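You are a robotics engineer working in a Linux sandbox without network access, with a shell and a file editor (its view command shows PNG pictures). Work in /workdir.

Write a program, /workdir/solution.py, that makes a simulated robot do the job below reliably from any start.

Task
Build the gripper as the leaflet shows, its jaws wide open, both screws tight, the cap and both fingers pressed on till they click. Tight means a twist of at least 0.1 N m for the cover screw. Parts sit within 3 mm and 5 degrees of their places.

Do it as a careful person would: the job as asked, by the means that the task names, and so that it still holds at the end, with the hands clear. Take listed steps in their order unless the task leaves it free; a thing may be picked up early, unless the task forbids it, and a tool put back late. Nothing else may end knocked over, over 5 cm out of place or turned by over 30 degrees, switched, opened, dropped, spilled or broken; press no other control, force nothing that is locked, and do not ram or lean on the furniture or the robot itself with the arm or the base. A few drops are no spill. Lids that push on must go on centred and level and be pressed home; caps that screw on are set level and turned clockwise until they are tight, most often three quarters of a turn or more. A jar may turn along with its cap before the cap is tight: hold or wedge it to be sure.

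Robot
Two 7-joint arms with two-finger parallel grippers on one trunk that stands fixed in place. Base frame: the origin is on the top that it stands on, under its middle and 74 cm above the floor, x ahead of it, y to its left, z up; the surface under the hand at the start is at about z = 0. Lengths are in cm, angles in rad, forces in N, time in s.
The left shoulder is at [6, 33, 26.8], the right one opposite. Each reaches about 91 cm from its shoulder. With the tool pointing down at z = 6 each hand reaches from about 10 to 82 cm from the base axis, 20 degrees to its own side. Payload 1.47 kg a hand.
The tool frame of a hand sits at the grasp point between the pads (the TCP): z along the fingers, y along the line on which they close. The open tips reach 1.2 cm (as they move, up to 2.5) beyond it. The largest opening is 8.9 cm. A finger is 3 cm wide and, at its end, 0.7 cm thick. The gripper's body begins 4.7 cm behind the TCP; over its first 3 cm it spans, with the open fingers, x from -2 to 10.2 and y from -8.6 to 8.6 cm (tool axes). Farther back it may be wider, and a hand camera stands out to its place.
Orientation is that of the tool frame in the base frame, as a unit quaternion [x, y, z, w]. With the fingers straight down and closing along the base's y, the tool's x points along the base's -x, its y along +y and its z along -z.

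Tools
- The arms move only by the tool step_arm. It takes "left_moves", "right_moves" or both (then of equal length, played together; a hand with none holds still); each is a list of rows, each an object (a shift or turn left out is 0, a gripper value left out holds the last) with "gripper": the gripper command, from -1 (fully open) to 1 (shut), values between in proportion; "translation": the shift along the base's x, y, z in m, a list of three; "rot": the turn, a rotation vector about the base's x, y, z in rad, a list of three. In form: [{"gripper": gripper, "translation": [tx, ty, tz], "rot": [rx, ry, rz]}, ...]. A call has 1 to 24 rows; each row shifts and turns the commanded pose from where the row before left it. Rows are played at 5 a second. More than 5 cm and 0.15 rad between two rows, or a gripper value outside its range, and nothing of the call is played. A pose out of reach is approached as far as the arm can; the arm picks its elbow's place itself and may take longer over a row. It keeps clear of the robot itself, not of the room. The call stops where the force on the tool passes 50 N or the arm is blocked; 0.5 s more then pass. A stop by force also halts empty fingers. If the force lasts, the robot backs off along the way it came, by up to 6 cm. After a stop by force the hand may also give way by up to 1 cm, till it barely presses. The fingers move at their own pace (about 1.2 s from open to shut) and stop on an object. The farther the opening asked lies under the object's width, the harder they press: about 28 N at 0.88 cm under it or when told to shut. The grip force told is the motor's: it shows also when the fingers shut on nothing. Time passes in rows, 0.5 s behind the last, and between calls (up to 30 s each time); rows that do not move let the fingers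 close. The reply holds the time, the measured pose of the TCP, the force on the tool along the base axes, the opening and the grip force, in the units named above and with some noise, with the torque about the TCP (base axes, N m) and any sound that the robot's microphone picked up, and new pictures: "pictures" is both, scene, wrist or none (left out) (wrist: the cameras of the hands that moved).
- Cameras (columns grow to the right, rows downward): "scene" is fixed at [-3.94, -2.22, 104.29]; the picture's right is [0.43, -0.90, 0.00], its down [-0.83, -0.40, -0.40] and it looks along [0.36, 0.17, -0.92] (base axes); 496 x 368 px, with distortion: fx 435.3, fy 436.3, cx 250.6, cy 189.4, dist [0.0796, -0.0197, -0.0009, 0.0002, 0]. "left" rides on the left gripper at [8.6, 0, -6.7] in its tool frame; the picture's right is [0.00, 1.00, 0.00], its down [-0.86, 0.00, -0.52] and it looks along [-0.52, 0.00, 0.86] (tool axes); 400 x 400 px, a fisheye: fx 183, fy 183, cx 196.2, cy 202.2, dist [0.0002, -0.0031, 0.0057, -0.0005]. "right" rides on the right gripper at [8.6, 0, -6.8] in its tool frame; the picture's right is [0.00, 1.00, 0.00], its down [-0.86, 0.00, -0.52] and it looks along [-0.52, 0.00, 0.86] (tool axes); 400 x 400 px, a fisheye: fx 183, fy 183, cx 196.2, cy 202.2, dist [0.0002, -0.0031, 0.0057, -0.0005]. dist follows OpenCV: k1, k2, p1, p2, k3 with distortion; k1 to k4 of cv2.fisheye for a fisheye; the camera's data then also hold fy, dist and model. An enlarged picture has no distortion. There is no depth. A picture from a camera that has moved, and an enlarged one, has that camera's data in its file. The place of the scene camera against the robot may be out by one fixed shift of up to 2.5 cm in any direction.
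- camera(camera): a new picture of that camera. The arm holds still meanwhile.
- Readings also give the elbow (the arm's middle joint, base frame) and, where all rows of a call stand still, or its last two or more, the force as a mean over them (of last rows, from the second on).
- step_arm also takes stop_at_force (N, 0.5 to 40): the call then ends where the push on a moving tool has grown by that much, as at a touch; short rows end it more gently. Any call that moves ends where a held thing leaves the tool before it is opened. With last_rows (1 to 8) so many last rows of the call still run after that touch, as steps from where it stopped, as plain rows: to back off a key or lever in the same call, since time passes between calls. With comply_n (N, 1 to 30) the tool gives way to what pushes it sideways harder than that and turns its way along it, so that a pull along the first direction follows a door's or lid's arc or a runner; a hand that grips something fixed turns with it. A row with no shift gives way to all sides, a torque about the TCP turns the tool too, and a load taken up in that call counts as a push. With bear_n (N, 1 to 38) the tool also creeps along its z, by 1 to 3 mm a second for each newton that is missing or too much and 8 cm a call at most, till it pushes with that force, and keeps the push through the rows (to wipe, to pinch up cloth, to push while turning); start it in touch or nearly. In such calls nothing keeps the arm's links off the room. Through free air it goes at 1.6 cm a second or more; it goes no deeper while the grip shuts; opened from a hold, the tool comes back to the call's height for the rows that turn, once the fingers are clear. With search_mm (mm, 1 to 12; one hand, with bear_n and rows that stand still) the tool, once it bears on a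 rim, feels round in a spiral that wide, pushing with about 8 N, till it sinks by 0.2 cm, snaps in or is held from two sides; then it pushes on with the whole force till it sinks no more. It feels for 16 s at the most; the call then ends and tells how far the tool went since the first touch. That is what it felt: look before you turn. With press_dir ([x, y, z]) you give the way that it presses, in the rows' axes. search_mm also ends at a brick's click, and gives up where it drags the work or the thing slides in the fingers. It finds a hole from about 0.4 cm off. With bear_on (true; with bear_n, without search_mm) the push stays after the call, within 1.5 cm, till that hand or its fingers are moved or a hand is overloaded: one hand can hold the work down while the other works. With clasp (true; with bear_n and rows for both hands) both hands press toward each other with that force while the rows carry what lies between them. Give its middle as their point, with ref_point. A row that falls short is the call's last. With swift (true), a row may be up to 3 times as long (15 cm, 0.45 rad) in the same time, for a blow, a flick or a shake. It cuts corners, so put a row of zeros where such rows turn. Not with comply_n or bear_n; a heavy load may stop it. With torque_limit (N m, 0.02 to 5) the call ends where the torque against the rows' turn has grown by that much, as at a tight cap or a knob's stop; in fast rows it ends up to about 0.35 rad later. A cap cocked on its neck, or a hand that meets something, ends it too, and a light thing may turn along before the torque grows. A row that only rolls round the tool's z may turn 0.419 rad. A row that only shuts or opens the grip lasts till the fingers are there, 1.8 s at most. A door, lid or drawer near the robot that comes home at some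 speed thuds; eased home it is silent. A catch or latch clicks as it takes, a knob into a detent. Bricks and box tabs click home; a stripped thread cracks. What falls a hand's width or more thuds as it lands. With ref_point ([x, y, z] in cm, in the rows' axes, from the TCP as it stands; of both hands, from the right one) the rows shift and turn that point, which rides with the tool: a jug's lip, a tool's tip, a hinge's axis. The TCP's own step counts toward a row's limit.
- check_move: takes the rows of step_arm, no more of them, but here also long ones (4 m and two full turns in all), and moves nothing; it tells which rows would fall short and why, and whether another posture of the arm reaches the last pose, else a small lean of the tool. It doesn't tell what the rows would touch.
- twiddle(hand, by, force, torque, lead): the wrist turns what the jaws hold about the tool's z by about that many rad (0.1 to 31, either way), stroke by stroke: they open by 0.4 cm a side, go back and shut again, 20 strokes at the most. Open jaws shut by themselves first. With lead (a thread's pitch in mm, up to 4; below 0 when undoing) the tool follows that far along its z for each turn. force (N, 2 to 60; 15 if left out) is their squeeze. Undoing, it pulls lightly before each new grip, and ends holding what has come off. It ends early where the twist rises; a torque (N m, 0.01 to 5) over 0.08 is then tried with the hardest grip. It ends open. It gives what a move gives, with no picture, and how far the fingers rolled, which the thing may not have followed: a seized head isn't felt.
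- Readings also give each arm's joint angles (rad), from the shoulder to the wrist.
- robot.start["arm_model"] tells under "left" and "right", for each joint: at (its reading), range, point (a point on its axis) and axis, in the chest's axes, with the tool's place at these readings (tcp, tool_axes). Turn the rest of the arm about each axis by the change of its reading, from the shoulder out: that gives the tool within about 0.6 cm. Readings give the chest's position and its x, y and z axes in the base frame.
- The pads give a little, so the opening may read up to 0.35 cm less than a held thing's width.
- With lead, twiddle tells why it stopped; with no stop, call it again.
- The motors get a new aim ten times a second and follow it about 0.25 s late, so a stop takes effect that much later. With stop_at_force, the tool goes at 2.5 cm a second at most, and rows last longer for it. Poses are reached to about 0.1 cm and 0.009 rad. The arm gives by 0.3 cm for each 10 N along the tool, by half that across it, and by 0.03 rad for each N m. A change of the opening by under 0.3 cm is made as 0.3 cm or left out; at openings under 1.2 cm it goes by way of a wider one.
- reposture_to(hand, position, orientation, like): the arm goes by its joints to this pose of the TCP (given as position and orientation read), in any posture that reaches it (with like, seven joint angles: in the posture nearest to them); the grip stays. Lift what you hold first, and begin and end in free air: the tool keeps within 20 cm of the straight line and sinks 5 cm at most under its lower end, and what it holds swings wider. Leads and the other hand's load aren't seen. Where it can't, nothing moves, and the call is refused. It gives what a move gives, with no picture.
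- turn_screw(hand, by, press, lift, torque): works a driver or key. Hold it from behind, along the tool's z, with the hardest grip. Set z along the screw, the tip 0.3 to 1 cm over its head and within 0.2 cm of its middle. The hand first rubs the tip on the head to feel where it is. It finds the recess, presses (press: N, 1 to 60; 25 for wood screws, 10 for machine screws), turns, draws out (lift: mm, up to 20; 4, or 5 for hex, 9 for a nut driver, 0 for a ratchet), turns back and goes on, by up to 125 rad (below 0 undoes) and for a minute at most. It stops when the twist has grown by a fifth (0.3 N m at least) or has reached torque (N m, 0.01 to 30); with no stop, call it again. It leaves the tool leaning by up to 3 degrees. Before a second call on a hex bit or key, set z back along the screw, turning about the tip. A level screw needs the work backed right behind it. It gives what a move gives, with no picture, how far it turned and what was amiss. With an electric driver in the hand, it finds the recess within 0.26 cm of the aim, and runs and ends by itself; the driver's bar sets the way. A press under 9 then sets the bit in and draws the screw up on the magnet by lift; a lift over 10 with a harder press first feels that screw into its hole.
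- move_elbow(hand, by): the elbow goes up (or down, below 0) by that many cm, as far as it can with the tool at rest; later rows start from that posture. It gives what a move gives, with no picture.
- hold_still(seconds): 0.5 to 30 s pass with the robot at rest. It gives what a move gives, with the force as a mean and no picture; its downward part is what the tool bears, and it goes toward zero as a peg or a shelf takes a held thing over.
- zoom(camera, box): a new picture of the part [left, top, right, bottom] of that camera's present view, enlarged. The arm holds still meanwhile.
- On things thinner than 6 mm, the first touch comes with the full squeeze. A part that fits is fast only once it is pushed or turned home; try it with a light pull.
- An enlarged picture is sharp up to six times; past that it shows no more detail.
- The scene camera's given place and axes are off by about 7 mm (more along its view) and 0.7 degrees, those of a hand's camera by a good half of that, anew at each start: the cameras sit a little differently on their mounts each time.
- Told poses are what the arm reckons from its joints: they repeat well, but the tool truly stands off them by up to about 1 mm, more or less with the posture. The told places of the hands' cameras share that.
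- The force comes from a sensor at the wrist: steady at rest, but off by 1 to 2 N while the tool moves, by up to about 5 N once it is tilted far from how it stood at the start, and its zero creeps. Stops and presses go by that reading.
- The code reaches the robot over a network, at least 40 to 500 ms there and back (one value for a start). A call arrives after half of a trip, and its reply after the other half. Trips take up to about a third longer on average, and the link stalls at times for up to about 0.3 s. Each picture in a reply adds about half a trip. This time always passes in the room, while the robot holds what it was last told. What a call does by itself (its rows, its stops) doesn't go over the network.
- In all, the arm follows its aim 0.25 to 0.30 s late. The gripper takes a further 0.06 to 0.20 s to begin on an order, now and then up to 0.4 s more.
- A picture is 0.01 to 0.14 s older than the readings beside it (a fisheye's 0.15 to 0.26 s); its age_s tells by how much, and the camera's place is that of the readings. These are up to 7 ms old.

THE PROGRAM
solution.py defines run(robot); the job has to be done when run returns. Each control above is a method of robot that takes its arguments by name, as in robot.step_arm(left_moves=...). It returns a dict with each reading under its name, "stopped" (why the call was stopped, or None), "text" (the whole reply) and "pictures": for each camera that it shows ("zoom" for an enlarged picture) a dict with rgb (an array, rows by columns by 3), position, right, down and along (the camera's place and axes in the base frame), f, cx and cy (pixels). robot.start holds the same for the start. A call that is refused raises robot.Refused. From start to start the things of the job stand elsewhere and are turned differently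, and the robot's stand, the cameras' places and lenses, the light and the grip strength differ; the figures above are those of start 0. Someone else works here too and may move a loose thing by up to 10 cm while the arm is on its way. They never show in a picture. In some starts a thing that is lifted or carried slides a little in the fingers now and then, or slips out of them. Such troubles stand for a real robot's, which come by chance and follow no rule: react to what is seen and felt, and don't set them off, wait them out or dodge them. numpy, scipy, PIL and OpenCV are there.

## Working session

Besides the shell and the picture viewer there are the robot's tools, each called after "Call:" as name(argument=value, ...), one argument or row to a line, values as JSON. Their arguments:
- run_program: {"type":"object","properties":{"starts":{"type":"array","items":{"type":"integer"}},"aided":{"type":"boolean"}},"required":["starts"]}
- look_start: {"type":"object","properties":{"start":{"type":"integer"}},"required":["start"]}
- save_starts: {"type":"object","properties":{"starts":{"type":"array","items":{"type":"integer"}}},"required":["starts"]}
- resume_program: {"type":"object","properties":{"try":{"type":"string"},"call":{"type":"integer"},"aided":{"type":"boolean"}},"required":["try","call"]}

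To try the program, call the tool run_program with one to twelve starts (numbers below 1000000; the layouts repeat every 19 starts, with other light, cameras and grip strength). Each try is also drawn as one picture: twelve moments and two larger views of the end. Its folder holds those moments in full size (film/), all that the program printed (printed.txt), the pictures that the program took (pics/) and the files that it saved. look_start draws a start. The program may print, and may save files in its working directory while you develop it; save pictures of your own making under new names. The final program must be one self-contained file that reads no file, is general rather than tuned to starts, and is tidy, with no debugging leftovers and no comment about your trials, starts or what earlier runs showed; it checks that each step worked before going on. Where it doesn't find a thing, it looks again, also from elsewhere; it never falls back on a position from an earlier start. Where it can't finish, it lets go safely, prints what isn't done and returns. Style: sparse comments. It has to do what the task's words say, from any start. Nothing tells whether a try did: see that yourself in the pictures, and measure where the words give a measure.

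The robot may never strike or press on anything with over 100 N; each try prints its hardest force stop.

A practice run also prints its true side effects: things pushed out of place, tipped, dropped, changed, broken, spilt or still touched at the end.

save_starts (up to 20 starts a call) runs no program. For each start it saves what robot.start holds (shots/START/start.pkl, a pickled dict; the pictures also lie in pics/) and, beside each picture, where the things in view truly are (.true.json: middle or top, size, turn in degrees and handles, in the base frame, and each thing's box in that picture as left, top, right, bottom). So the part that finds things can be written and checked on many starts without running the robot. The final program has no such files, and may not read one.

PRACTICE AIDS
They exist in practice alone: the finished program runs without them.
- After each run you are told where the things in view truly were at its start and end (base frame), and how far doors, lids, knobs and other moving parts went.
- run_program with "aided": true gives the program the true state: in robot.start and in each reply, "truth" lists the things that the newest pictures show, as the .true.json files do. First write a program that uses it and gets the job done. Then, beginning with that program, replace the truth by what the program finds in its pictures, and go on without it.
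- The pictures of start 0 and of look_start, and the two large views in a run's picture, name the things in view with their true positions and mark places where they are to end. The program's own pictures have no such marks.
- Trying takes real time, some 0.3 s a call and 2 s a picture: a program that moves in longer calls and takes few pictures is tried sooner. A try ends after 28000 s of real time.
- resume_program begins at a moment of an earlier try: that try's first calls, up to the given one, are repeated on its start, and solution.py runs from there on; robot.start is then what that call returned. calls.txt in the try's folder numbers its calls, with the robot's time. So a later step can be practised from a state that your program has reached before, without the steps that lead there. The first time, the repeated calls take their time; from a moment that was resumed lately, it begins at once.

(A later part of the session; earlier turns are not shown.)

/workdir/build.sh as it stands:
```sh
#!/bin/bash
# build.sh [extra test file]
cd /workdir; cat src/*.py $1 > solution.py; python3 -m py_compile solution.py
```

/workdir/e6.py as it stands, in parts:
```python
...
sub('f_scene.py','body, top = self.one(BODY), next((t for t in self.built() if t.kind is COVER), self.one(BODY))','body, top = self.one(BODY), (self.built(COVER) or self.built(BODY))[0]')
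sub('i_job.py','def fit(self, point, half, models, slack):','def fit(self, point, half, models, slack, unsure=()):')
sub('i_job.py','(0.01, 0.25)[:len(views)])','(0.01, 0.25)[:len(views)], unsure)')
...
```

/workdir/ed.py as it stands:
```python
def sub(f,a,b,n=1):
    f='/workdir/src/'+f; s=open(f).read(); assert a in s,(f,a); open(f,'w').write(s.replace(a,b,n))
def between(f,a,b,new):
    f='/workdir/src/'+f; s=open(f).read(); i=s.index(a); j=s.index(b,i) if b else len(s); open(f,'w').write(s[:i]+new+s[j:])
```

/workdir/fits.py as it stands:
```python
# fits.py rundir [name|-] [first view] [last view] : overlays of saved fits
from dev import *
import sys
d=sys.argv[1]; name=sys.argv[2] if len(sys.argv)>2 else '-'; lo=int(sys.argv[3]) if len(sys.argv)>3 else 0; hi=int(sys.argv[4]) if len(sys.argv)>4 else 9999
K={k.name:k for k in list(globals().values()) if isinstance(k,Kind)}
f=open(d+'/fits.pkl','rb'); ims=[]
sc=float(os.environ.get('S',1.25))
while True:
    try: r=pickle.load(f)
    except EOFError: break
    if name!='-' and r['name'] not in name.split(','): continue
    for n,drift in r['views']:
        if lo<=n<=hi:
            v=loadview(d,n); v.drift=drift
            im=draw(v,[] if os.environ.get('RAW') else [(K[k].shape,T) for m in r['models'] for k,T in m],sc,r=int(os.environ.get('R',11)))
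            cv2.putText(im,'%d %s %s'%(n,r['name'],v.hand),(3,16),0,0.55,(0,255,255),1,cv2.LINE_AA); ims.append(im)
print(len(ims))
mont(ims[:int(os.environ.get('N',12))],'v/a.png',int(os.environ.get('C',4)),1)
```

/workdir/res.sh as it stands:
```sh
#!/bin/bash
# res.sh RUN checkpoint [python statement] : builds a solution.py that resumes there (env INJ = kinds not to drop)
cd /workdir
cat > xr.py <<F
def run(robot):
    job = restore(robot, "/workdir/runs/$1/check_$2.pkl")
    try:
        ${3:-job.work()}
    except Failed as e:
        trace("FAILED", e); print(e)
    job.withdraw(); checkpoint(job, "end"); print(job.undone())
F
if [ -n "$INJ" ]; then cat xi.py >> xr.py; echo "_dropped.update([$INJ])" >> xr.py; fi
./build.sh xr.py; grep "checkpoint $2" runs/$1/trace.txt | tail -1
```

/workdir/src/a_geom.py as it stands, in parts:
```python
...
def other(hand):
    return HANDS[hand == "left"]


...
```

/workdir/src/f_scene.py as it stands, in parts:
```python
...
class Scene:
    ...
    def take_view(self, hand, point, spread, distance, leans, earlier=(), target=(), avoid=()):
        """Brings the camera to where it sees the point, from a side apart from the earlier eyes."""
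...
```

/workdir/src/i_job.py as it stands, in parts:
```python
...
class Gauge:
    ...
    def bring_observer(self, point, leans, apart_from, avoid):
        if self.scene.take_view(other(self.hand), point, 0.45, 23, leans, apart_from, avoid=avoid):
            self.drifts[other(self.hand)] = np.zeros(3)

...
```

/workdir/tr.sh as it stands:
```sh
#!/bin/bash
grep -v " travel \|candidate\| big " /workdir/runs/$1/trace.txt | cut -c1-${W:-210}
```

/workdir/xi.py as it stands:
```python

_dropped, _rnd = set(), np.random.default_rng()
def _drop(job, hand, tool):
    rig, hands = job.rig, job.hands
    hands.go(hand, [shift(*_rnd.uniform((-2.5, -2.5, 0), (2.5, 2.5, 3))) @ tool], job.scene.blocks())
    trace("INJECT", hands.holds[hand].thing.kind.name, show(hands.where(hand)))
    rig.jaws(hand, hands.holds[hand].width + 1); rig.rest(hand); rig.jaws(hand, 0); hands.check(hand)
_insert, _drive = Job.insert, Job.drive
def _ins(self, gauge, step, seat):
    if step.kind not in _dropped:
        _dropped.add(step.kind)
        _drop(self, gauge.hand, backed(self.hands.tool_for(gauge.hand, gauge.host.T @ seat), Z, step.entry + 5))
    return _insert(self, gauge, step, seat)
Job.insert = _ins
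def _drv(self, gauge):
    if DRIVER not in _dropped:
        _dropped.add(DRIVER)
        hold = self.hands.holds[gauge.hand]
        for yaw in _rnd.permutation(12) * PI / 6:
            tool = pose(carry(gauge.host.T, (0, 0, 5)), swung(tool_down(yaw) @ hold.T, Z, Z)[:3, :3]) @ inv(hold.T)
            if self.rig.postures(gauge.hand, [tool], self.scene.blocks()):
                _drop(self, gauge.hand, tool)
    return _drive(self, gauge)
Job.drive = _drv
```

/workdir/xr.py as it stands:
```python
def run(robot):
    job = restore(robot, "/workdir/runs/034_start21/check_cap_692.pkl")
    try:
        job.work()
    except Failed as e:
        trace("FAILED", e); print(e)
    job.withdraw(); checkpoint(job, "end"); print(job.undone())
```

```bash
cd /workdir && W=190 ./tr.sh 041_start21 | grep -v "  body\|along\|compare\|  jaw" | cut -c1-190 | head -70; W=190 ./tr.sh 041_start21 | tail -12; grep "checkpoint\|RETRY" runs/034_start27/trace.txt | sed -n '12,40p' | cut -c1-110
```

```text
c692 v195 t1486 cpu1 checkpoint cap_692
c701 v198 t1496 cpu2 identify cap 0.75/28.2 0.75/28.2 0.63/16.7 0.28/-3.0
c701 v198 t1496 cpu2 inspect right cap 3 [ 12.25 -39.58   0.05   2.82   0.2 ] True [ 12.26 -39.59   0.06 -59.28   0.03] low 0.06 0.75 0.96
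c701 v198 t1496 cpu13 pick right cap cost 5.14 grasp [ -1.21   0.     3.   180.   150.  ] tool [ 13.11 -40.45   3.05 -45.47 149.97]
c704 v199 t1512 cpu13 last look [ 0.01 -0.04 -0.02  0.05  0.03  0.  ] 0.77 20.31
c706 v199 t1518 cpu13 down [-0.01  0.02  0.02 -0.09  0.02 -0.09] [-0.8  0.5  0.2]
c708 v199 t1521 cpu13 closed right cap gap 2.16 width 2.20 [-0.8  0.5  0.4]
c713 v200 t1529 cpu13 held 1 [-0.11  0.07  0.12 -0.26 -0.73 -0.02] 0.75 15.71 1
c718 v200 t1541 cpu13 RETRY no way to take the cap as it lay
c718 v200 t1541 cpu13 checkpoint cap_718
c725 v203 t1552 cpu14 identify cap 0.72/24.9 0.72/24.9 0.60/13.9 0.22/-5.7
c725 v203 t1552 cpu14 inspect right cap 3 [34.03 -1.63  0.04  0.26  0.12] True [ 34.02  -1.63   0.04 107.32   0.02] low 0.04 0.72 0.97
c725 v203 t1552 cpu16 pick right cap cost 1.25 grasp [ -0.     0.     2.92  -0.   180.  ] tool [ 34.02  -1.63   2.96 113.74 179.98]
c730 v204 t1563 cpu16 last look [-0.01 -0.01 -0.01 -0.01 -0.03  0.  ] 0.63 22.21
c732 v204 t1569 cpu16 down [-0.04  0.03 -0.04  0.03  0.04  0.08] [-0.6  0.3  0.2]
c734 v204 t1572 cpu16 closed right cap gap 2.20 width 2.20 [-0.5  0.2  0.5]
c739 v205 t1580 cpu16 held 1 [-0.16  0.02 -0.02  0.48 -1.01  0.  ] 0.79 19.21 1
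c751 v210 t1603 cpu17   reply step_arm {'stopped': "stopped in row 18 (right hand): touch", 'heard': 'snap'}
c751 v210 t1603 cpu17   descent left 0.08 [ 0.05 -0.01 -0.08 -0.23  0.18 -0.  ] [-0.8 -0.1  0.8]
c756 v212 t1608 cpu18 verify cap [ 0.    0.01  0.02  0.13 -0.02 -0.  ] 0.76 0.70 body [23.82  8.6  -0.   88.18  0.28]
c758 v212 t1614 cpu18 checkpoint finger_758
c768 v215 t1634 cpu19 identify finger 0.58/25.0 0.78/50.1 0.64/30.3 0.60/29.4 0.58/25.9 0.31/-1.9
c768 v215 t1634 cpu20 inspect left finger 3 [31.52 27.48  2.01 84.64 89.81] True [31.52 27.48  2.02 67.9  89.94] low 1.02 0.77 0.68
c768 v215 t1634 cpu26 pick left finger cost 0.71 grasp [  1.92  -0.     1.6  180.    90.  ] tool [  30.59   26.18    3.94 -125.46  179.93]
c771 v216 t1646 cpu26 last look [-0.01  0.07 -0.01 -0.11  0.08 -0.04] 0.75 33.51
c773 v216 t1652 cpu26 down [-0.02  0.05  0.06 -0.14  0.25  0.01] [-0.6  1.1  0.8]
c775 v216 t1655 cpu26 closed left finger gap 2.00 width 2.00 [-0.7  0.7  0.7]
c779 v217 t1660 cpu26 held 1 [-0.05  0.11  0.02 -0.29  0.07 -0.06] 0.77 26.81 1
c784 v217 t1671 cpu26 RETRY the finger had to be laid down first
c784 v217 t1671 cpu26 checkpoint finger_784
c798 v220 t1699 cpu28 identify finger 0.74/45.5 0.74/45.5 0.57/22.7 0.54/23.8 0.53/20.1 0.26/-8.1
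c798 v220 t1699 cpu28 inspect right finger 3 [ 36.17  -1.69   1.06 -52.77  89.86] True [ 36.17  -1.69   1.07 -46.08  89.95] low 0.06 0.74 0.91
c798 v220 t1699 cpu29 pick right finger cost 3.05 grasp [  2.12  -0.     3.23 180.   120.  ] tool [ 32.94  -1.66   3.19 179.5  150.05]
c801 v221 t1704 cpu29 last look [-0.    0.03  0.01 -0.01  0.07 -0.05] 0.78 31.91
c803 v221 t1710 cpu29 down [ 0.05 -0.03  0.05  0.11  0.22 -0.03] [-0.7  0.   0.6]
c805 v221 t1713 cpu29 closed right finger gap 2.00 width 2.00 [-0.6  0.   0.9]
c813 v221 t1726 cpu29 refused right [ 0.7  -0.05  0.18  2.65 -0.9  -0.11 -0.56] glided [ 0.03 -0.01 -0.01  0.02  0.16  0.   -0.14]
c818 v221 t1733 cpu29 refused right [ 0.59  0.07  0.17  2.7  -0.99 -0.81  0.35] glided [ 0.09 -0.   -0.09 -0.   -0.01  0.    0.02]
c820 v222 t1735 cpu29 held 1 [ 0.03  0.02  0.03 -0.38 -0.06 -0.06] 0.70 16.61 1
c832 v227 t1756 cpu31   descent left 0.08 [-0.04 -0.02 -0.08 -0.49 -0.1   0.1 ] [-2.2  0.   3.1]
c837 v229 t1761 cpu32 verify finger [ 0.05 -0.04  0.16  0.    0.07  0.14] 0.76 0.72 body [23.79  8.47  0.02 88.58  0.05]
c840 v229 t1769 cpu32 checkpoint finger_840
c850 v230 t1797 cpu33   reply step_arm {'stopped': "stopped in row 17 (left hand): touch", 'heard': 'snap'}
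c850 v230 t1797 cpu33   press 28 [ 0.08 -0.05 -0.1 ] [-0.6  0.4  1.4] snap
c851 v230 t1800 cpu33 checkpoint finger_851
c860 v233 t1815 cpu34 identify finger 0.75/48.8 0.75/48.9 0.53/19.0 0.54/21.0 0.54/22.1 0.26/-7.2
c860 v233 t1815 cpu34 inspect left finger 3 [ 40.25  11.9    1.08 112.77  89.68] True [ 40.24  11.9    1.1  163.21  89.99] low 0.10 0.75 0.66
c860 v233 t1815 cpu34 pick left finger cost 4.84 grasp [  2.15  -0.     4.6   -0.   135.  ] tool [ 39.31   7.4    3.25  78.44 135.01]
c865 v234 t1827 cpu34 last look [ 0.03 -0.09  0.01 -0.01 -0.   -0.09] 0.80 23.01
c867 v234 t1833 cpu34 down [ 0.04  0.07 -0.01 -0.09 -0.07  0.07] [-0.5  1.2 -0.1]
c869 v234 t1836 cpu34 closed left finger gap 0.00 width 1.80 [-0.5  1.2  0. ]
c871 v234 t1840 cpu34 RETRY no grip on the finger
c871 v234 t1840 cpu34 checkpoint finger_871
c880 v237 t1855 cpu37 identify finger 0.06/-1006.0 0.11/-9.2 0.12/-8.1 0.09/-7.7 0.12/-9.1 0.05/-1008.0 0.19/-5.7
c880 v237 t1855 cpu37 inspect left finger 3 [  42.84    9.72    1.34 -179.78   77.47] False [  42.84    9.72    1.34 -179.78   77.47] low 0.37 0.19 0.19
c894 v242 t1882 cpu40 identify finger 0.72/46.0 0.72/46.0 0.54/20.6 0.53/20.9 0.52/20.7 0.24/-7.5
c894 v242 t1882 cpu40 inspect left finger 3 [ 36.06   3.27   1.13 162.97  89.99] True [ 36.06   3.27   1.13 163.71  90.  ] low 0.13 0.72 0.68
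c894 v242 t1882 cpu41 pick left finger cost 4.79 grasp [  2.15  -0.     4.6   -0.   135.  ] tool [ 34.82  -1.16   3.28  74.52 135.  ]
c900 v243 t1895 cpu41 last look [ 0.03 -0.12 -0.    0.01 -0.   -0.13] 0.81 23.21
c902 v243 t1901 cpu41 down [ 0.02  0.01 -0.05  0.04 -0.25  0.06] [-0.7  1.   0.2]
c904 v243 t1904 cpu41 closed left finger gap 1.81 width 1.80 [-0.5  1.1  0.3]
c914 v243 t1925 cpu41 refused left [ 0.45 -0.46 -0.05  2.38 -1.88 -0.49 -0.64] glided [ 0.06 -0.   -0.04 -0.   -0.03  0.02  0.01]
c917 v244 t1929 cpu42 held 1 [ 0.04  0.13  0.18 -0.18  1.1  -0.31] 0.68 19.51 3
c928 v249 t1951 cpu44   descent left 0.19 [-0.05  0.02 -0.19  0.04 -0.2   0.16] [-2.4  2.1  6.7]
c933 v251 t1957 cpu44 verify finger [ 0.    0.03  0.12  0.48 -0.3  -0.8 ] 0.75 0.73 body [23.84  8.32  0.07 88.48  0.17]
c934 v251 t1961 cpu44 checkpoint finger_934
c941 v252 t1976 cpu45   reply step_arm {'stopped': "stopped in row 17 (left hand): touch", 'heard': 'snap'}
c941 v252 t1976 cpu45   press 28 [ 0.04 -0.1  -0.11] [-1.2  1.3  1.5] snap
c942 v252 t1978 cpu45 checkpoint pad_942
c949 v255 t1989 cpu46 identify pad 0.87/30.9 0.87/31.1 0.20/-9.1 0.23/-6.3 0.28/-3.1 0.34/0.7
c1013 v274 t2104 cpu55 compare [ 0.05 -0.01 -0.01  0.08 -0.17 -0.08] 0.73 0.71 31.31
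c1013 v274 t2104 cpu56   jaw [ 0.01  0.   -0.    0.01 -0.03 -0.02] 0.66 55.01 [0.66 0.66 0.45 0.45 0.25 0.25 0.2 ]
c1015 v274 t2113 cpu56   descent left -0.01 [-0.01 -0.01  0.01 -0.14  0.02  0.22] [-0.9  0.7  0.9]
c1020 v276 t2118 cpu56   body [-0.   -0.    0.1  -0.09 -0.26  0.06] 0.80 0.76 drift [ 0.03 -0.1  -0.03]
c1020 v276 t2118 cpu56 verify pad [ 0.03  0.   -0.05  0.08 -3.04 -1.47] 0.86 0.83 body [23.91  8.33  0.1  88.62  0.28]
c1022 v276 t2126 cpu56 checkpoint checking_1022
c1030 v279 t2138 cpu57   body [-0.01  0.07  0.08  0.08 -0.16  0.02] 0.86 0.83 drift [-0.01 -0.03 -0.03]
c1030 v279 t2138 cpu57   jaw [-0.04 -0.03 -0.   -0.27  0.49 -0.1 ] 0.80 146.81 [0.8]
c1030 v279 t2138 cpu57   jaw [ 0.01  0.02  0.01  0.06 -0.4  -0.28] 0.76 120.81 [0.76]
c1030 v279 t2138 cpu58 jaws [-0.08 -0.01]
c1030 v279 t2138 cpu58 jaws [-0.08 -0.01]
c1032 v279 t2145 cpu58 checkpoint end_1032
c636 v183 t1117 cpu104 RETRY no place to lay the screwdriver down
c637 v183 t1121 cpu106 RETRY no place to lay the screwdriver down
c638 v183 t1125 cpu108 RETRY no place to lay the screwdriver down
c639 v183 t1130 cpu110 RETRY no place to lay the screwdriver down
c640 v183 t1134 cpu112 RETRY no place to lay the screwdriver down
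c641 v183 t1138 cpu114 RETRY no place to lay the screwdriver down
c642 v183 t1142 cpu116 RETRY no place to lay the screwdriver down
c643 v183 t1146 cpu118 RETRY no place to lay the screwdriver down
c644 v183 t1150 cpu119 RETRY no place to lay the screwdriver down
c645 v183 t1154 cpu121 RETRY no place to lay the screwdriver down
c646 v183 t1158 cpu123 RETRY no place to lay the screwdriver down
c647 v183 t1162 cpu125 RETRY no place to lay the screwdriver down
c648 v183 t1166 cpu127 RETRY no place to lay the screwdriver down
c649 v183 t1170 cpu129 RETRY no place to lay the screwdriver down
```

```bash
cd /workdir && grep "checkpoint\|RETRY" runs/034_start27/trace.txt | head -14 | cut -c1-110; W=190 ./tr.sh 034_start27 | sed -n '/checkpoint tight/,$p' | grep -v "  body\|along\|compare\|  jaw\|twist\|height\|reply" | head -30
```

```text
c80 v38 t90 cpu29 checkpoint slide_80
c127 v50 t184 cpu37 checkpoint slide_127
c181 v65 t263 cpu42 checkpoint pinion_181
c222 v77 t327 cpu50 checkpoint cover_222
c263 v89 t384 cpu54 checkpoint screw_263
c304 v101 t439 cpu58 checkpoint screw_304
c350 v113 t508 cpu64 checkpoint tightening_350
c376 v117 t551 cpu70 RETRY the screwdriver had to be laid down first
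c376 v117 t551 cpu70 checkpoint tightening_376
c634 v183 t1109 cpu100 RETRY no place to lay the screwdriver down
c635 v183 t1113 cpu102 RETRY no place to lay the screwdriver down
c636 v183 t1117 cpu104 RETRY no place to lay the screwdriver down
c637 v183 t1121 cpu106 RETRY no place to lay the screwdriver down
c638 v183 t1125 cpu108 RETRY no place to lay the screwdriver down
c350 v113 t508 cpu64 checkpoint tightening_350
c358 v116 t519 cpu65 identify screwdriver 0.72/64.9 0.72/65.9
c358 v116 t519 cpu65 inspect right screwdriver 3 [ 44.17 -56.79   1.24 163.6   86.14] True [ 44.18 -56.81   1.39  89.49  87.  ] low 0.62 0.71 1.00
c358 v116 t519 cpu70 pick right screwdriver cost 1.28 grasp [-1.79  0.   14.4  -0.   90.  ] tool [ 44.31 -42.53   3.94 -90.51 177.  ]
c361 v117 t528 cpu70 last look [-0.09 -0.03 -0.   -0.07  0.   -0.19] 0.78 53.86
c363 v117 t532 cpu70 down [-0.01  0.01  0.03 -0.02  0.02 -0.03] [-0.5  0.4  0.2]
c365 v117 t534 cpu70 closed right screwdriver gap 3.33 width 3.18 [-0.1  0.4  0.4]
c376 v117 t551 cpu70 RETRY the screwdriver had to be laid down first
c376 v117 t551 cpu70 checkpoint tightening_376
c383 v120 t559 cpu72 identify screwdriver 0.69/54.1 0.69/54.8 0.47/20.9
c383 v120 t559 cpu72 inspect right screwdriver 3 [ 18.84 -28.62   0.33 117.81  86.43] True [ 18.83 -28.63   0.44  45.28  87.02] low -0.34 0.69 1.00
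c393 v123 t578 cpu74 identify screwdriver 0.62/44.6 0.60/41.3 0.47/21.0
c393 v123 t578 cpu74 inspect left screwdriver 3 [ 18.99 -28.52   0.36  83.12  86.43] True [ 18.99 -28.55   0.48  45.44  87.  ] low -0.29 0.62 1.00
c393 v123 t578 cpu77 pick left screwdriver cost 0.65 grasp [-1.39  0.   13.8  -0.   90.  ] tool [  28.61  -18.78    2.59 -134.56  177.  ]
c398 v124 t588 cpu77 last look [ 0.02  0.02 -0.   -0.04  0.04 -0.66] 0.66 54.16
c400 v124 t592 cpu77 down [-0.05 -0.01 -0.04 -0.11  0.05 -0.22] [-0.1  0.4  0.1]
c402 v124 t595 cpu77 closed left screwdriver gap 3.27 width 3.18 [-0.3  0.5  0.5]
c409 v125 t608 cpu77 held 1 [-0.04  0.21  0.09 -0.01 -1.07  0.64] 0.93 22.73 1
c415 v125 t622 cpu77 closed right screwdriver gap 2.92 width 3.18 [-0.1  0.6  0.2]
c438 v132 t661 cpu81 driver in tool [ -0.6    0.05  19.18   0.04 178.03] depth [-0.   -0.07  0.23] axis [-0.05  0.03] q7 -2.14
c453 v136 t696 cpu82 driver in tool [ -0.54   0.03  19.17   0.01 178.06] depth [0.06 0.   0.31] axis [ 0.01 -0.05] q7 -2.15
c468 v140 t730 cpu83 driver in tool [ -0.55   0.06  19.17   0.04 178.13] depth [-0.03 -0.04  0.26] axis [ 0. -0.] q7 -2.15
c483 v144 t765 cpu84 driver in tool [ -0.5   -0.02  19.17   0.05 178.34] depth [-0.01  0.04  0.17] axis [0.03 0.01] q7 -2.13
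c498 v148 t800 cpu86 driver in tool [ -0.53  -0.03  19.14   0.07 178.23] depth [-0.06 -0.01  0.22] axis [0.02 0.  ] q7 -2.14
c513 v152 t834 cpu87 driver in tool [ -0.81  -0.05  19.14   0.06 177.34] depth [-0.04 -0.04  0.2 ] axis [-0.02 -0.01] q7 -2.14
c546 v161 t901 cpu90 driver in tool [ -1.16  -0.03  19.13   0.09 176.16] depth [-0.02 -0.01  0.22] axis [0.03 0.02] q7 -2.27
c561 v165 t937 cpu92 driver in tool [ -1.27  -0.08  19.16   0.13 175.81] depth [-0.03  0.03  0.34] axis [-0.01 -0.04] q7 -2.29
c576 v169 t971 cpu93 driver in tool [ -1.49  -0.08  19.08   0.16 175.01] depth [-0.08 -0.05  0.19] axis [-0.01  0.02] q7 -2.31
c591 v173 t1005 cpu94 driver in tool [ -1.49  -0.18  19.14   0.17 175.11] depth [-0.01 -0.07  0.11] axis [ 0.01 -0.05] q7 -2.32
c606 v177 t1040 cpu96 driver in tool [ -1.77  -0.18  19.08   0.21 174.31] depth [-0.    0.05  0.28] axis [-0.   -0.04] q7 -2.33
```

```bash
cd /workdir && ./res.sh 034_start27 tightening_350
```

```text
c350 v113 t508 cpu64 checkpoint tightening_350
```

Call:
resume_program(
  try="034_start27",
  call=350,
)

```text
start 27: the program ran to its end; ended at 1846 s after 750 calls; force stops 1, the hardest at 50 N; side effects: none; picture: runs/042_start27/film.png
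truly, at the start (base frame, cm): gripper body middle [37.5, -22.3, 4.4], turned -92.0 degrees; toothed slide middle [29.8, 12.0, 2.6], turned -90.0 degrees; red finger pad middle [38.8, -11.8, 1.6], turned -134.0 degrees; toothed slide middle [11.3, 2.1, 1.7], turned 87.0 degrees; red finger pad middle [37.4, 18.4, 2.5], turned -71.0 degrees; brass pinion middle [22.9, -54.5, 1.9], turned -114.0 degrees; blue slotted cover middle [35.3, -43.5, 1.3], turned -90.0 degrees; flanged bush middle [39.9, -54.0, 1.7], turned 99.0 degrees; gripper finger middle [19.9, -15.0, 1.0], turned 145.0 degrees; gripper finger middle [21.1, -4.6, 1.0], turned -118.0 degrees; yellow shaft cap middle [20.5, -62.4, 0.7], turned 114.0 degrees; cover screw middle [28.6, -27.3, 0.4], turned -17.0 degrees; cover screw middle [16.0, -55.6, 0.4], turned 64.0 degrees; cover board middle [36.8, -46.5, 0.9], turned -90.0 degrees; jaw board middle [36.8, 6.5, 0.5], turned -90.0 degrees; cross screwdriver middle [44.3, -46.5, 2.4], turned -90.0 degrees
truly, at the end (base frame, cm): gripper body middle [37.6, -22.3, 4.4], turned -92.0 degrees; toothed slide middle [37.7, -20.4, 6.7], turned -92.0 degrees; red finger pad middle [37.8, -19.0, 10.9], turned -92.0 degrees; toothed slide middle [37.6, -24.0, 6.7], turned 88.0 degrees; red finger pad middle [37.5, -25.4, 10.9], turned 88.0 degrees; brass pinion middle [37.6, -22.2, 6.3], turned -19.0 degrees; blue slotted cover middle [37.6, -22.3, 6.5], turned -92.0 degrees; flanged bush middle [37.6, -22.3, 6.9], turned -117.0 degrees; gripper finger middle [37.5, -26.5, 9.3], turned 88.0 degrees; gripper finger middle [37.8, -17.9, 9.3], turned -92.0 degrees; yellow shaft cap middle [37.6, -22.3, 8.5], turned -125.0 degrees; cover screw middle [37.8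, -16.3, 6.5], turned 44.0 degrees; cover screw middle [37.4, -28.3, 6.5], turned -80.0 degrees; hose chart middle [46.6, 72.0, 13.3], turned -90.0 degrees; air test panel middle [26.3, 72.0, 2.1], turned -90.0 degrees
While tightening the screws: the screwdriver had to be laid down first.
While putting the screwdriver back: a thing left the jaws.
While putting a cap in: a thing left the jaws.
While putting a finger in: the finger does not go in.
While putting a finger in: a thing left the jaws.
[]
```

```bash
cd /workdir && W=230 ./tr.sh 042_start27 | grep -v "  body\|along\|compare\|  jaw\|twist\|height\|driver in tool\|identify" | sed -n '14,90p' | cut -c1-200
```

```text
c402 v124 t600 cpu15 closed left screwdriver gap 3.27 width 3.18 [0.1 0.3 0.3]
c411 v125 t615 cpu15 held 1 [-0.13  0.03  0.22  0.   -1.18  0.07] 0.94 22.57 1
c418 v125 t630 cpu16 closed right screwdriver gap 2.95 width 3.18 [-0.4  0.5  0.2]
c442 v132 t670 cpu19   reply step_arm {'stopped': "stopped in row 9 (right hand): touch"}
c457 v136 t704 cpu20   reply step_arm {'stopped': "stopped in row 6 (right hand): touch"}
c472 v140 t738 cpu22   reply step_arm {'stopped': "stopped in row 9 (right hand): touch"}
c487 v144 t773 cpu23   reply step_arm {'stopped': "stopped in row 10 (right hand): touch"}
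c502 v148 t808 cpu24   reply step_arm {'stopped': "stopped in row 11 (right hand): touch"}
c517 v152 t844 cpu26   reply step_arm {'stopped': "stopped in row 10 (right hand): touch"}
c519 v152 t851 cpu26   reply step_arm {'stopped': 'stopped in row 9 (right hand): the torque grew by the amount asked; the commanded pose is now the measured one'}
c520 v152 t858 cpu26   reply step_arm {'stopped': 'stopped in row 19 (right hand): the torque grew by the amount asked; the commanded pose is now the measured one'}
c550 v161 t907 cpu29   reply step_arm {'stopped': "stopped in row 9 (right hand): touch"}
c565 v165 t941 cpu30   reply step_arm {'stopped': "stopped in row 7 (right hand): touch"}
c580 v169 t978 cpu32   reply step_arm {'stopped': "stopped in row 9 (right hand): touch"}
c595 v173 t1012 cpu33   reply step_arm {'stopped': "stopped in row 8 (right hand): touch"}
c610 v177 t1047 cpu35   reply step_arm {'stopped': "stopped in row 9 (right hand): touch"}
c625 v181 t1081 cpu36   reply step_arm {'stopped': "stopped in row 9 (right hand): touch"}
c627 v181 t1088 cpu36   reply step_arm {'stopped': 'stopped in row 4 (right hand): the torque grew by the amount asked; the commanded pose is now the measured one'}
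c628 v181 t1097 cpu36   reply step_arm {'stopped': 'stopped in row 24 (right hand): the torque grew by the amount asked; the commanded pose is now the measured one'}
c643 v184 t1127 cpu42 held 1 [-0.04  0.08 -0.29 -0.23  0.02 -0.01] 0.74 26.25 1
c649 v184 t1139 cpu42 closed left screwdriver gap 3.33 width 3.18 [2.3 2.1 0.9]
c655 v184 t1152 cpu42   reply reposture_to {'stopped': 'stopped (left hand): the held thing left the tool; the commanded pose is now the measured one'}
c655 v184 t1152 cpu42 RETRY a thing left the jaws
c657 v184 t1156 cpu42 checkpoint putting_657
c674 v189 t1184 cpu45 inspect right screwdriver 3 [ 35.1  -13.08   1.16  66.47  85.71] True [ 35.1  -13.13   1.42 132.01  87.05] low 0.63 0.68 1.00
c674 v189 t1184 cpu47 pick right screwdriver cost 1.94 grasp [ -2.01   0.    13.8  180.   105.  ] tool [ 25.95  -2.97   4.14 -47.99 167.95]
c679 v190 t1195 cpu47 last look [ 0.01 -0.07 -0.01 -0.08 -0.08  0.04] 0.70 53.11
c681 v190 t1199 cpu47 down [ 0.02  0.01 -0.03  0.02 -0.04 -0.23] [0.3 0.7 0.3]
c683 v190 t1202 cpu47 closed right screwdriver gap 3.20 width 3.18 [0.1 0.8 0.5]
c693 v190 t1218 cpu47 checkpoint putting_693
c701 v193 t1227 cpu48 inspect right screwdriver 3 [ 44.12 -56.7    1.25   7.66  86.49] True [ 44.12 -56.71   1.34  89.44  87.04] low 0.56 0.72 1.00
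c701 v193 t1227 cpu48 checkpoint bush_701
c708 v196 t1236 cpu50 inspect right bush 3 [ 39.89 -53.94   0.79  -3.52   0.57] True [  39.88  -53.95    0.79 -137.87    0.04] low 0.79 0.70 0.99
c708 v196 t1236 cpu53 pick right bush cost 1.58 grasp [ -0.     0.     3.44 180.   180.  ] tool [  39.88  -53.95    4.23 -136.66  179.96]
c711 v197 t1243 cpu53 last look [ 0.07  0.02  0.   -0.01 -0.01 -0.  ] 0.70 19.41
c713 v197 t1248 cpu53 down [ 0.01  0.01 -0.    0.17 -0.13 -0.26] [0.5 0.4 0.1]
c715 v197 t1250 cpu53 closed right bush gap 2.40 width 2.40 [0.3 0.5 0.2]
c720 v198 t1256 cpu54 held 1 [-0.09 -0.03  0.07 -0.2   2.05 -0.02] 0.68 17.31 33
c732 v203 t1274 cpu55   descent left 0.11 [-0.03 -0.01 -0.11 -0.1   0.36  0.  ] [0.1 0.6 2.6]
c737 v205 t1277 cpu56 verify bush [ 0.04 -0.03  0.03  0.49 -0.3   0.  ] 0.84 0.84 body [ 37.65 -22.2   -0.05  87.93   0.13]
c739 v205 t1282 cpu56 checkpoint cap_739
c747 v208 t1292 cpu57 inspect right cap 3 [ 20.46 -62.37  -0.13  -2.19   0.24] True [ 20.47 -62.37  -0.13  16.96   0.04] low -0.13 0.68 0.97
c747 v208 t1292 cpu58 pick right cap cost 0.80 grasp [ -0.     0.     2.92 180.   180.  ] tool [  20.47  -62.37    2.79 -167.99  179.96]
c750 v209 t1298 cpu58 last look [-0.03  0.02  0.01  0.01 -0.05  0.  ] 0.75 22.21
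c752 v209 t1302 cpu58 down [ 0.01 -0.    0.07 -0.02  0.24 -0.19] [ 0.6  0.8 -0.3]
c754 v209 t1304 cpu58 closed right cap gap 2.20 width 2.20 [ 0.6  0.8 -0.3]
c757 v209 t1309 cpu58   reply reposture_to {'stopped': 'stopped (right hand): the held thing left the tool; the commanded pose is now the measured one'}
c757 v209 t1309 cpu58 RETRY a thing left the jaws
c759 v209 t1313 cpu58 checkpoint cap_759
c771 v214 t1327 cpu60 inspect right cap 3 [ 28.13 -67.62   0.94  78.76  89.91] True [ 28.13 -67.62   0.95 -10.89  89.98] low -0.15 0.73 0.98
c771 v214 t1327 cpu61 pick right cap cost 3.62 grasp [ -1.82   0.     2.   151.12  90.  ] tool [ 30.1  -68.     2.77 -10.92 179.98]
c776 v215 t1336 cpu61 last look [-0.    0.08 -0.01  0.    0.01 -0.22] 0.81 20.51
c778 v215 t1341 cpu61 down [0.02 0.05 0.05 0.01 0.12 0.01] [0.6 0.8 0. ]
c780 v215 t1343 cpu61 closed right cap gap 2.15 width 2.20 [0.5 0.8 0. ]
c787 v216 t1352 cpu62 held 1 [-0.05 -0.11  0.05  0.21  0.94  0.03] 0.81 19.31 1
c801 v221 t1372 cpu63   reply step_arm {'stopped': "stopped in row 18 (right hand): touch", 'heard': 'snap'}
c801 v221 t1372 cpu63   descent left 0.01 [ 0.01 -0.05 -0.01 -0.2   0.07  0.  ] [0.7 0.6 0.6]
c806 v223 t1375 cpu64 verify cap [ 0.01  0.02  0.03  0.12 -0.16 -0.  ] 0.78 0.77 body [ 37.58 -22.13   0.07  87.84   0.17]
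c808 v223 t1380 cpu64 checkpoint finger_808
c816 v226 t1391 cpu66 inspect right finger 3 [ 21.78 -16.21   0.84 -85.31  89.29] True [  21.76  -16.21    0.88 -143.6    90.07] low -0.13 0.78 0.69
c816 v226 t1391 cpu67 pick right finger cost 3.45 grasp [  2.12  -0.     3.23 180.   120.  ] tool [ 19.1  -14.38   3.   145.27 149.93]
c820 v227 t1398 cpu67 last look [-0.   -0.07 -0.03  0.14  0.22 -0.01] 0.81 32.01
c822 v227 t1402 cpu67 down [ 0.03  0.    0.05 -0.04 -0.11 -0.01] [ 0.7  1.  -0.1]
c824 v227 t1405 cpu67 closed right finger gap 2.00 width 2.00 [ 0.9  1.2 -0.1]
c830 v228 t1414 cpu68 held 1 [-0.52  0.07 -0.45  0.15 -7.81 -0.39] 0.58 26.91 36
c832 v229 t1416 cpu68 NO POSE left 10 0
c837 v231 t1422 cpu69   reply step_arm {'stopped': "stopped in row 6 (right hand): touch"}
c837 v231 t1422 cpu69   descent left 1.41 [ 0.02 -0.06 -1.41  0.37 -0.   -0.02] [1.1 1.3 0.7]
c838 v231 t1428 cpu69   reply step_arm {'stopped': 'stopped in row 3 (right hand): it sank and bears again, or is held from two sides; the commanded pose is now the measured one', 'the right tool went
c838 v231 t1428 cpu69   felt left 0.67 [-0.   -0.41 -0.67  0.59 -0.1   0.43] [0.8 1.8 0.8]
c846 v234 t1436 cpu70   reply step_arm {'stopped': "stopped in row 6 (right hand): touch"}
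c846 v234 t1436 cpu70   descent left 1.42 [ 0.01 -0.06 -1.42 -0.05  0.12  0.34] [0.9 1.4 1. ]
c847 v234 t1442 cpu70   reply step_arm {'stopped': 'stopped in row 3 (right hand): it sank and bears again, or is held from two sides; the commanded pose is now the measured one', 'the right tool went
c847 v234 t1442 cpu70   felt left 0.69 [-0.01 -0.46 -0.69  0.24  0.    0.61] [1.  1.7 1.1]
c855 v237 t1450 cpu70   reply step_arm {'stopped': "stopped in row 6 (right hand): touch"}
c855 v237 t1450 cpu70   descent left 1.44 [ 0.01 -0.02 -1.44  0.37  0.13  0.18] [0.9 1.6 1. ]
c856 v237 t1467 cpu70   reply step_arm {'the right tool went since the first touch': [-0.19, 0.23, -0.02]}
```

```bash
cd /workdir && W=230 ./tr.sh 042_start27 | grep -v "  body\|along\|  jaw\|twist\|height\|driver in tool\|identify" | sed -n '/^c830/,/^c930/p' | cut -c1-200 | head -70; grep -n "50 N\|passe\|force on the tool" runs/042_start27/replies.txt | grep -v "changed by as much" | cut -c1-250
```

```text
c830 v228 t1414 cpu68 held 1 [-0.52  0.07 -0.45  0.15 -7.81 -0.39] 0.58 26.91 36
c831 v229 t1414 cpu68 compare [ 0.05  0.01  0.07 -0.42  1.4   0.26] 0.68 0.68 26.01
c832 v229 t1416 cpu68 NO POSE left 10 0
c833 v230 t1416 cpu68 compare [-0.04  0.07  0.03 -0.08 -0.1  -0.05] 0.71 0.71 24.11
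c835 v231 t1419 cpu69 compare [ 0.15 -0.03 -0.1  -0.13  0.27 -0.04] 0.61 0.61 25.71
c837 v231 t1422 cpu69   reply step_arm {'stopped': "stopped in row 6 (right hand): touch"}
c837 v231 t1422 cpu69   descent left 1.41 [ 0.02 -0.06 -1.41  0.37 -0.   -0.02] [1.1 1.3 0.7]
c838 v231 t1428 cpu69   reply step_arm {'stopped': 'stopped in row 3 (right hand): it sank and bears again, or is held from two sides; the commanded pose is now the measured one', 'the right tool went
c838 v231 t1428 cpu69   felt left 0.67 [-0.   -0.41 -0.67  0.59 -0.1   0.43] [0.8 1.8 0.8]
c844 v234 t1432 cpu69 compare [-0.02  0.01 -0.06 -0.37 -0.52 -0.08] 0.62 0.62 26.11
c846 v234 t1436 cpu70   reply step_arm {'stopped': "stopped in row 6 (right hand): touch"}
c846 v234 t1436 cpu70   descent left 1.42 [ 0.01 -0.06 -1.42 -0.05  0.12  0.34] [0.9 1.4 1. ]
c847 v234 t1442 cpu70   reply step_arm {'stopped': 'stopped in row 3 (right hand): it sank and bears again, or is held from two sides; the commanded pose is now the measured one', 'the right tool went
c847 v234 t1442 cpu70   felt left 0.69 [-0.01 -0.46 -0.69  0.24  0.    0.61] [1.  1.7 1.1]
c853 v237 t1446 cpu70 compare [ 0.03 -0.03  0.05  0.27  0.67 -0.06] 0.61 0.61 25.91
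c855 v237 t1450 cpu70   reply step_arm {'stopped': "stopped in row 6 (right hand): touch"}
c855 v237 t1450 cpu70   descent left 1.44 [ 0.01 -0.02 -1.44  0.37  0.13  0.18] [0.9 1.6 1. ]
c856 v237 t1467 cpu70   reply step_arm {'the right tool went since the first touch': [-0.19, 0.23, -0.02]}
c856 v237 t1467 cpu70   felt left 1.41 [ 0.21 -0.26 -1.41  0.36 -0.11  1.3 ] [-0.3  0.5  6.9]
c860 v239 t1469 cpu70 RETRY the finger does not go in
c867 v240 t1485 cpu76 held 1 [ 0.06  0.01  0.02 -0.31 -0.63 -0.28] 0.65 26.11 36
c869 v240 t1491 cpu76   reply step_arm {'stopped': "stopped in row 13 (right hand): touch"}
c872 v240 t1494 cpu76 checkpoint finger_872
c883 v243 t1511 cpu79 inspect left finger 3 [ 34.26   4.8    1.92 -77.45  89.95] True [ 34.26   4.79   1.92 -76.78  89.99] low 0.92 0.69 0.88
c883 v243 t1511 cpu80 pick left finger cost 2.75 grasp [  2.15  -0.     4.6   -0.   135.  ] tool [ 29.66   4.84   4.08  -0.67 135.01]
c888 v244 t1522 cpu80 last look [-0.08  0.08  0.01  0.    0.03 -0.12] 0.78 23.31
c890 v244 t1526 cpu80 down [ 0.01 -0.    0.04 -0.    0.19  0.02] [0.2 1.1 0.3]
c892 v244 t1528 cpu80 closed left finger gap 1.80 width 1.80 [0.1 1.2 0.7]
c898 v245 t1537 cpu81 held 1 [-0.11  0.08  0.07  0.05 -2.48 -0.19] 0.66 19.11 36
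c899 v246 t1537 cpu81 compare [ 0.07 -0.04 -0.    0.11  2.8  -0.07] 0.52 0.52 19.01
c904 v248 t1544 cpu82 compare [-0.   -0.    0.    0.03 -0.08 -0.01] 0.64 0.64 48.71
c907 v250 t1547 cpu83 compare [ 0.09 -0.01 -0.08 -0.13  0.49 -0.09] 0.66 0.63 39.01
c909 v250 t1553 cpu83   descent left 0.14 [-0.04 -0.   -0.14 -0.09 -0.06  0.29] [-0.4  1.9  2.8]
c914 v252 t1556 cpu84 verify finger [ 0.02 -0.02  0.14  0.07  0.04 -0.21] 0.69 0.64 body [ 37.7  -22.23  -0.11  88.12   0.1 ]
c915 v252 t1559 cpu84 checkpoint finger_915
c922 v253 t1574 cpu84   reply step_arm {'stopped': "stopped in row 15 (right hand): touch", 'heard': 'snap'}
c922 v253 t1574 cpu84   press 28 [0.08 0.04 0.12] [1.5 0.8 1.3] snap
c923 v253 t1575 cpu84 checkpoint finger_923
c930 v256 t1584 cpu86 inspect right finger 3 [22.12 -2.47  0.87 85.88 89.9 ] True [22.12 -2.47  0.88 87.94 89.96] low -0.12 0.78 0.64
10587:stops so far: 1, the hardest at 50 N
10588:stopped in row 15 (right hand): the force on the tool passed its limit at 50 N (the readings are from after the stop); the commanded pose is now the measured one
10610:stops so far: 1, the hardest at 50 N
10631:stops so far: 1, the hardest at 50 N
10652:stops so far: 1, the hardest at 50 N
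10675:stops so far: 1, the hardest at 50 N
10696:stops so far: 1, the hardest at 50 N
10719:stops so far: 1, the hardest at 50 N
10740:stops so far: 1, the hardest at 50 N
10766:stops so far: 1, the hardest at 50 N
10787:stops so far: 1, the hardest at 50 N
10811:stops so far: 1, the hardest at 50 N
10833:stops so far: 1, the hardest at 50 N
10857:stops so far: 1, the hardest at 50 N
10881:stops so far: 1, the hardest at 50 N
10903:stops so far: 1, the hardest at 50 N
10925:stops so far: 1, the hardest at 50 N
10946:stops so far: 1, the hardest at 50 N
10967:stops so far: 1, the hardest at 50 N
10988:stops so far: 1, the hardest at 50 N
11014:stops so far: 1, the hardest at 50 N
11035:stops so far: 1, the hardest at 50 N
11056:stops so far: 1, the hardest at 50 N
11077:stops so far: 1, the hardest at 50 N
11098:stops so far: 1, the hardest at 50 N
11119:stops so far: 1, the hardest at 50 N
11145:stops so far: 1, the hardest at 50 N
11171:stops so far: 1, the hardest at 50 N
11193:stops so far: 1, the hardest at 50 N
11217:stops so far: 1, the hardest at 50 N
11239:stops so far: 1, the hardest at 50 N
11261:stops so far: 1, the hardest at 50 N
11286:stops so far: 1, the hardest at 50 N
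11307:stops so far: 1, the hardest at 50 N
11328:stops so far: 1, the hardest at 50 N
11349:stops so far: 1, the hardest at 50 N
11370:stops so far: 1, the hardest at 50 N
11391:stops so far: 1, the hardest at 50 N
11412:stops so far: 1, the hardest at 50 N
11433:stops so far: 1, the hardest at 50 N
11454:stops so far: 1, the hardest at 50 N
11477:stops so far: 1, the hardest at 50 N
11498:stops so far: 1, the hardest at 50 N
11521:stops so far: 1, the hardest at 50 N
11542:stops so far: 1, the hardest at 50 N
11563:stops so far: 1, the hardest at 50 N
11589:stops so far: 1, the hardest at 50 N
11610:stops so far: 1, the hardest at 50 N
11634:stops so far: 1, the hardest at 50 N
11656:stops so far: 1, the hardest at 50 N
11680:stops so far: 1, the hardest at 50 N
11704:stops so far: 1, the hardest at 50 N
11726:stops so far: 1, the hardest at 50 N
11748:stops so far: 1, the hardest at 50 N
11769:stops so far: 1, the hardest at 50 N
11790:stops so far: 1, the hardest at 50 N
11811:stops so far: 1, the hardest at 50 N
11832:stops so far: 1, the hardest at 50 N
11858:stops so far: 1, the hardest at 50 N
11879:stops so far: 1, the hardest at 50 N
11900:stops so far: 1, the hardest at 50 N
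11926:stops so far: 1, the hardest at 50 N
11952:stops so far: 1, the hardest at 50 N
11974:stops so far: 1, the hardest at 50 N
11998:stops so far: 1, the hardest at 50 N
12020:stops so far: 1, the hardest at 50 N
12042:stops so far: 1, the hardest at 50 N
12067:stops so far: 1, the hardest at 50 N
12088:stops so far: 1, the hardest at 50 N
12109:stops so far: 1, the hardest at 50 N
12133:stops so far: 1, the hardest at 50 N
12154:stops so far: 1, the hardest at 50 N
12177:stops so far: 1, the hardest at 50 N
12198:stops so far: 1, the hardest at 50 N
12221:stops so far: 1, the hardest at 50 N
12244:stops so far: 1, the hardest at 50 N
12265:stops so far: 1, the hardest at 50 N
```

```bash
cd /workdir && python3 - <<'EOF'
from ed import *
sub('i_job.py','''        if self.scene.take_view(other(self.hand), point, 0.45, 23, leans, apart_from, avoid=avoid):
''','''        if any(self.scene.take_view(other(self.hand), point, 0.45, 23, some, apart_from, avoid=avoid) for some in (leans, (0.65, 1.35, 0.45))):
''')
EOF
W=230 ./tr.sh 034_start25 | grep -v "  body\|along\|  jaw\|twist\|height\|driver in tool\|identify\|compare" | awk '{n=substr($1,2)+0} n>=960 && n<=1440' | cut -c1-170
```

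```text
c960 v281 t1613 cpu151 held 1 [-0.08  0.1   0.09  0.3  -0.88  0.17] 0.74 22.41 1
c965 v281 t1623 cpu151 RETRY the finger had to be laid down first
c965 v281 t1623 cpu151 checkpoint finger_965
c972 v284 t1631 cpu152 inspect left finger 3 [ 33.96  19.35   1.93 179.34  89.72] True [ 33.96  19.35   1.94 179.35  89.89] low 0.94 0.79 0.87
c972 v284 t1631 cpu152 pick left finger cost 3.56 grasp [ -0.     1.63   3.22  90.   150.  ] tool [ 33.99  22.57   3.58 -90.68 120.11]
c977 v285 t1638 cpu152 last look [-0.   -0.   -0.01 -0.08  0.   -0.29] 0.88 21.21
c979 v285 t1643 cpu152 down [ 0.01  0.01 -0.04 -0.12 -0.25  0.16] [-0.9 -0.7 -0.9]
c981 v285 t1645 cpu152 closed left finger gap 2.00 width 2.00 [-1.  -0.8 -0.4]
c990 v285 t1657 cpu152 refused left [ 0.33 -0.08 -0.12  2.13 -0.64  0.74  0.46] glided [-0.21  0.    0.21 -0.    0.02 -0.01 -0.01]
c993 v286 t1661 cpu152 held 1 [-0.2   0.09  0.01 -0.33 -0.07  0.37] 0.85 16.21 1
c1006 v291 t1681 cpu154   descent left 0.14 [-0.04 -0.   -0.14  0.28 -0.15  0.19] [-0.8  0.2  2.6]
c1011 v293 t1684 cpu154 verify finger [-0.03 -0.02  0.16 -0.58 -0.07 -0.3 ] 0.73 0.69 body [32.79 -0.35 -0.03 80.15  0.1 ]
c1014 v293 t1691 cpu154 checkpoint finger_1014
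c1019 v294 t1700 cpu155   reply step_arm {'stopped': "stopped in row 17 (left hand): touch", 'heard': 'snap'}
c1019 v294 t1700 cpu155   press 28 [ 0.11 -0.08 -0.05] [-0.2 -0.5  0.8] snap
c1020 v294 t1702 cpu155 checkpoint finger_1020
c1029 v297 t1713 cpu157 inspect left finger 3 [71.34 22.78  0.77 90.52 54.71] False [71.34 22.78  0.77 90.52 54.71] low -0.37 0.34 0.85
c1036 v300 t1723 cpu159 inspect left finger 3 [ 34.54  40.18   1.56 161.39  96.41] False [ 34.54  40.18   1.56 161.39  96.41] low -0.24 0.19 0.64
c1043 v303 t1733 cpu162 inspect left finger 3 [ 45.64  29.95  -0.02 132.89   1.08] True [ 45.6   29.95  -0.01 133.08   0.09] low -0.01 0.24 0.34
c1050 v306 t1744 cpu165 inspect left finger 3 [ 34.64  41.23   1.31 -93.75  67.38] False [ 34.64  41.23   1.31 -93.75  67.38] low 0.21 0.37 0.96
c1057 v309 t1755 cpu168 inspect left finger 3 [ 32.94  38.56   2.46  90.71 109.81] False [ 32.94  38.56   2.46  90.71 109.81] low 0.36 0.29 0.91
c1104 v336 t1805 cpu178 inspect left finger 3 [ 60.88  32.55   1.25 130.13  59.59] False [ 60.88  32.55   1.25 130.13  59.59] low 0.15 0.25 0.16
c1113 v339 t1820 cpu181 inspect left finger 3 [72.96 22.58  1.14 -0.7  32.51] False [72.96 22.58  1.14 -0.7  32.51] low 0.56 0.28 0.22
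c1120 v342 t1831 cpu184 inspect left finger 3 [ 35.02  42.57   0.22 138.61  14.81] False [ 35.02  42.57   0.22 138.61  14.81] low -0.04 0.26 0.59
c1132 v345 t1850 cpu188 inspect left finger 3 [   6.52    4.6     1.36 -167.33   90.94] False [   6.52    4.6     1.36 -167.33   90.94] low -0.10 0.22 0.39
c1179 v372 t1904 cpu200 inspect right finger 3 [ -1.91 -31.42   4.22 162.74 139.86] False [ -1.91 -31.42   4.22 162.74 139.86] low -0.10 0.25 0.91
c1189 v375 t1923 cpu205 inspect right finger 3 [ 43.26 -37.81   2.35   0.47 113.58] False [ 43.26 -37.81   2.35   0.47 113.58] low -0.30 0.25 0.79
c1196 v378 t1935 cpu209 inspect right finger 3 [ 45.52 -38.56   0.99  85.81  84.92] False [ 45.52 -38.56   0.99  85.81  84.92] low -0.01 0.20 0.76
c1205 v381 t1951 cpu212 inspect left finger 3 [ 35.11  42.38  -0.32 150.35   2.89] True [ 35.17  42.47  -0.33 150.09   0.03] low -0.33 0.18 0.63
c1216 v384 t1971 cpu216 inspect right finger 3 [ 43.14 -14.43   0.66  82.13  88.9 ] True [ 43.14 -14.42   0.71  86.5   89.93] low -0.29 0.28 0.16
c1258 v411 t2013 cpu228 inspect right finger 3 [ 72.58 -17.64   1.17 -89.44  61.67] False [ 72.58 -17.64   1.17 -89.44  61.67] low -0.04 0.36 0.65
c1270 v414 t2034 cpu232 inspect right finger 3 [ 47.3  -17.76   1.9  -96.78  88.68] True [ 47.3  -17.81   1.93 -97.1   89.97] low 0.93 0.23 0.18
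c1280 v417 t2050 cpu235 inspect left finger 3 [ 35.55  42.3    0.19 -23.25  18.  ] False [ 35.55  42.3    0.19 -23.25  18.  ] low -0.13 0.32 0.57
c1287 v420 t2062 cpu239 inspect left finger 3 [ 34.3   40.58   1.57 -30.81  99.6 ] False [ 34.3   40.58   1.57 -30.81  99.6 ] low -0.14 0.27 0.65
c1297 v423 t2078 cpu242 inspect right finger 3 [ 73.97 -18.23   2.62 -89.19 115.34] False [ 73.97 -18.23   2.62 -89.19 115.34] low -0.51 0.23 0.64
c1310 v427 t2101 cpu270 on the assembly finger [ 35.44  -6.34   1.49  -9.91 101.04] 0.31 115.41 0.16
c1310 v427 t2101 cpu270 RETRY no finger found
c1310 v427 t2101 cpu270 checkpoint finger_1310
c1318 v430 t2138 cpu273 inspect right finger 3 [ 72.41 -17.68   1.2  -89.48  60.86] False [ 72.41 -17.68   1.2  -89.48  60.86] low -0.01 0.37 0.66
c1330 v433 t2158 cpu277 inspect right finger 3 [ 47.29 -17.69   1.98 -96.87  88.9 ] True [ 47.26 -17.69   2.1  -96.34  89.97] low 1.10 0.23 0.18
c1341 v436 t2176 cpu280 inspect left finger 3 [ 35.2   41.87   0.66 -29.48  22.43] False [ 35.2   41.87   0.66 -29.48  22.43] low 0.14 0.21 0.47
c1350 v439 t2191 cpu283 inspect left finger 3 [ 34.44  40.79   1.58 150.68  84.1 ] False [ 34.44  40.79   1.58 150.68  84.1 ] low 0.42 0.28 0.68
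c1360 v442 t2208 cpu286 inspect right finger 3 [ 74.07 -17.92  -0.82   0.22  95.44] False [ 74.07 -17.92  -0.82   0.22  95.44] low -2.45 0.33 0.27
c1402 v469 t2253 cpu299 inspect right finger 3 [ 49.31 -14.6    1.91  90.34 104.02] False [ 49.31 -14.6    1.91  90.34 104.02] low -0.43 0.19 0.67
c1412 v472 t2270 cpu303 inspect left finger 3 [ 35.52  42.36   0.22 -23.55  17.07] False [ 35.52  42.36   0.22 -23.55  17.07] low -0.11 0.30 0.56
c1419 v475 t2282 cpu307 inspect left finger 3 [ 33.43  39.32   2.24  87.4  111.49] False [ 33.43  39.32   2.24  87.4  111.49] low 0.03 0.76 0.95
c1419 v475 t2282 cpu310 pick left finger cost 0.87 grasp [  2.32  -0.     1.6  180.    90.  ] tool [ 34.28  41.53   3.76  57.04 155.47]
c1422 v476 t2292 cpu310 last look [-0.    0.02 -0.    0.11 -0.1   0.23] 0.83 30.71
c1424 v476 t2296 cpu310 down [ 0.04 -0.01  0.02 -0.18  0.12 -0.3 ] [ 0.1  0.4 -1.2]
c1426 v476 t2298 cpu310 closed left finger gap 2.00 width 2.00 [-0.1  0.3 -0.8]
c1428 v476 t2301 cpu310   reply step_arm {'stopped': 'stopped in row 4 (left hand): the held thing left the tool; the commanded pose is now the measured one'}
c1428 v476 t2301 cpu310 RETRY a thing left the jaws
c1430 v476 t2305 cpu310 checkpoint finger_1430
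```

```bash
cd /workdir && S=0.8 C=6 N=18 python3 fits.py runs/034_start25 inspect 298 309 && cp v/a.png v/b.png && S=0.8 C=6 N=18 python3 fits.py runs/034_start25 inspect 415 420 && python3 -c "
import cv2,numpy as np
a=cv2.imread('v/b.png');b=cv2.imread('v/a.png');cv2.imwrite('v/a.png',np.vstack([a,b]))"
```

```text
12
6
```

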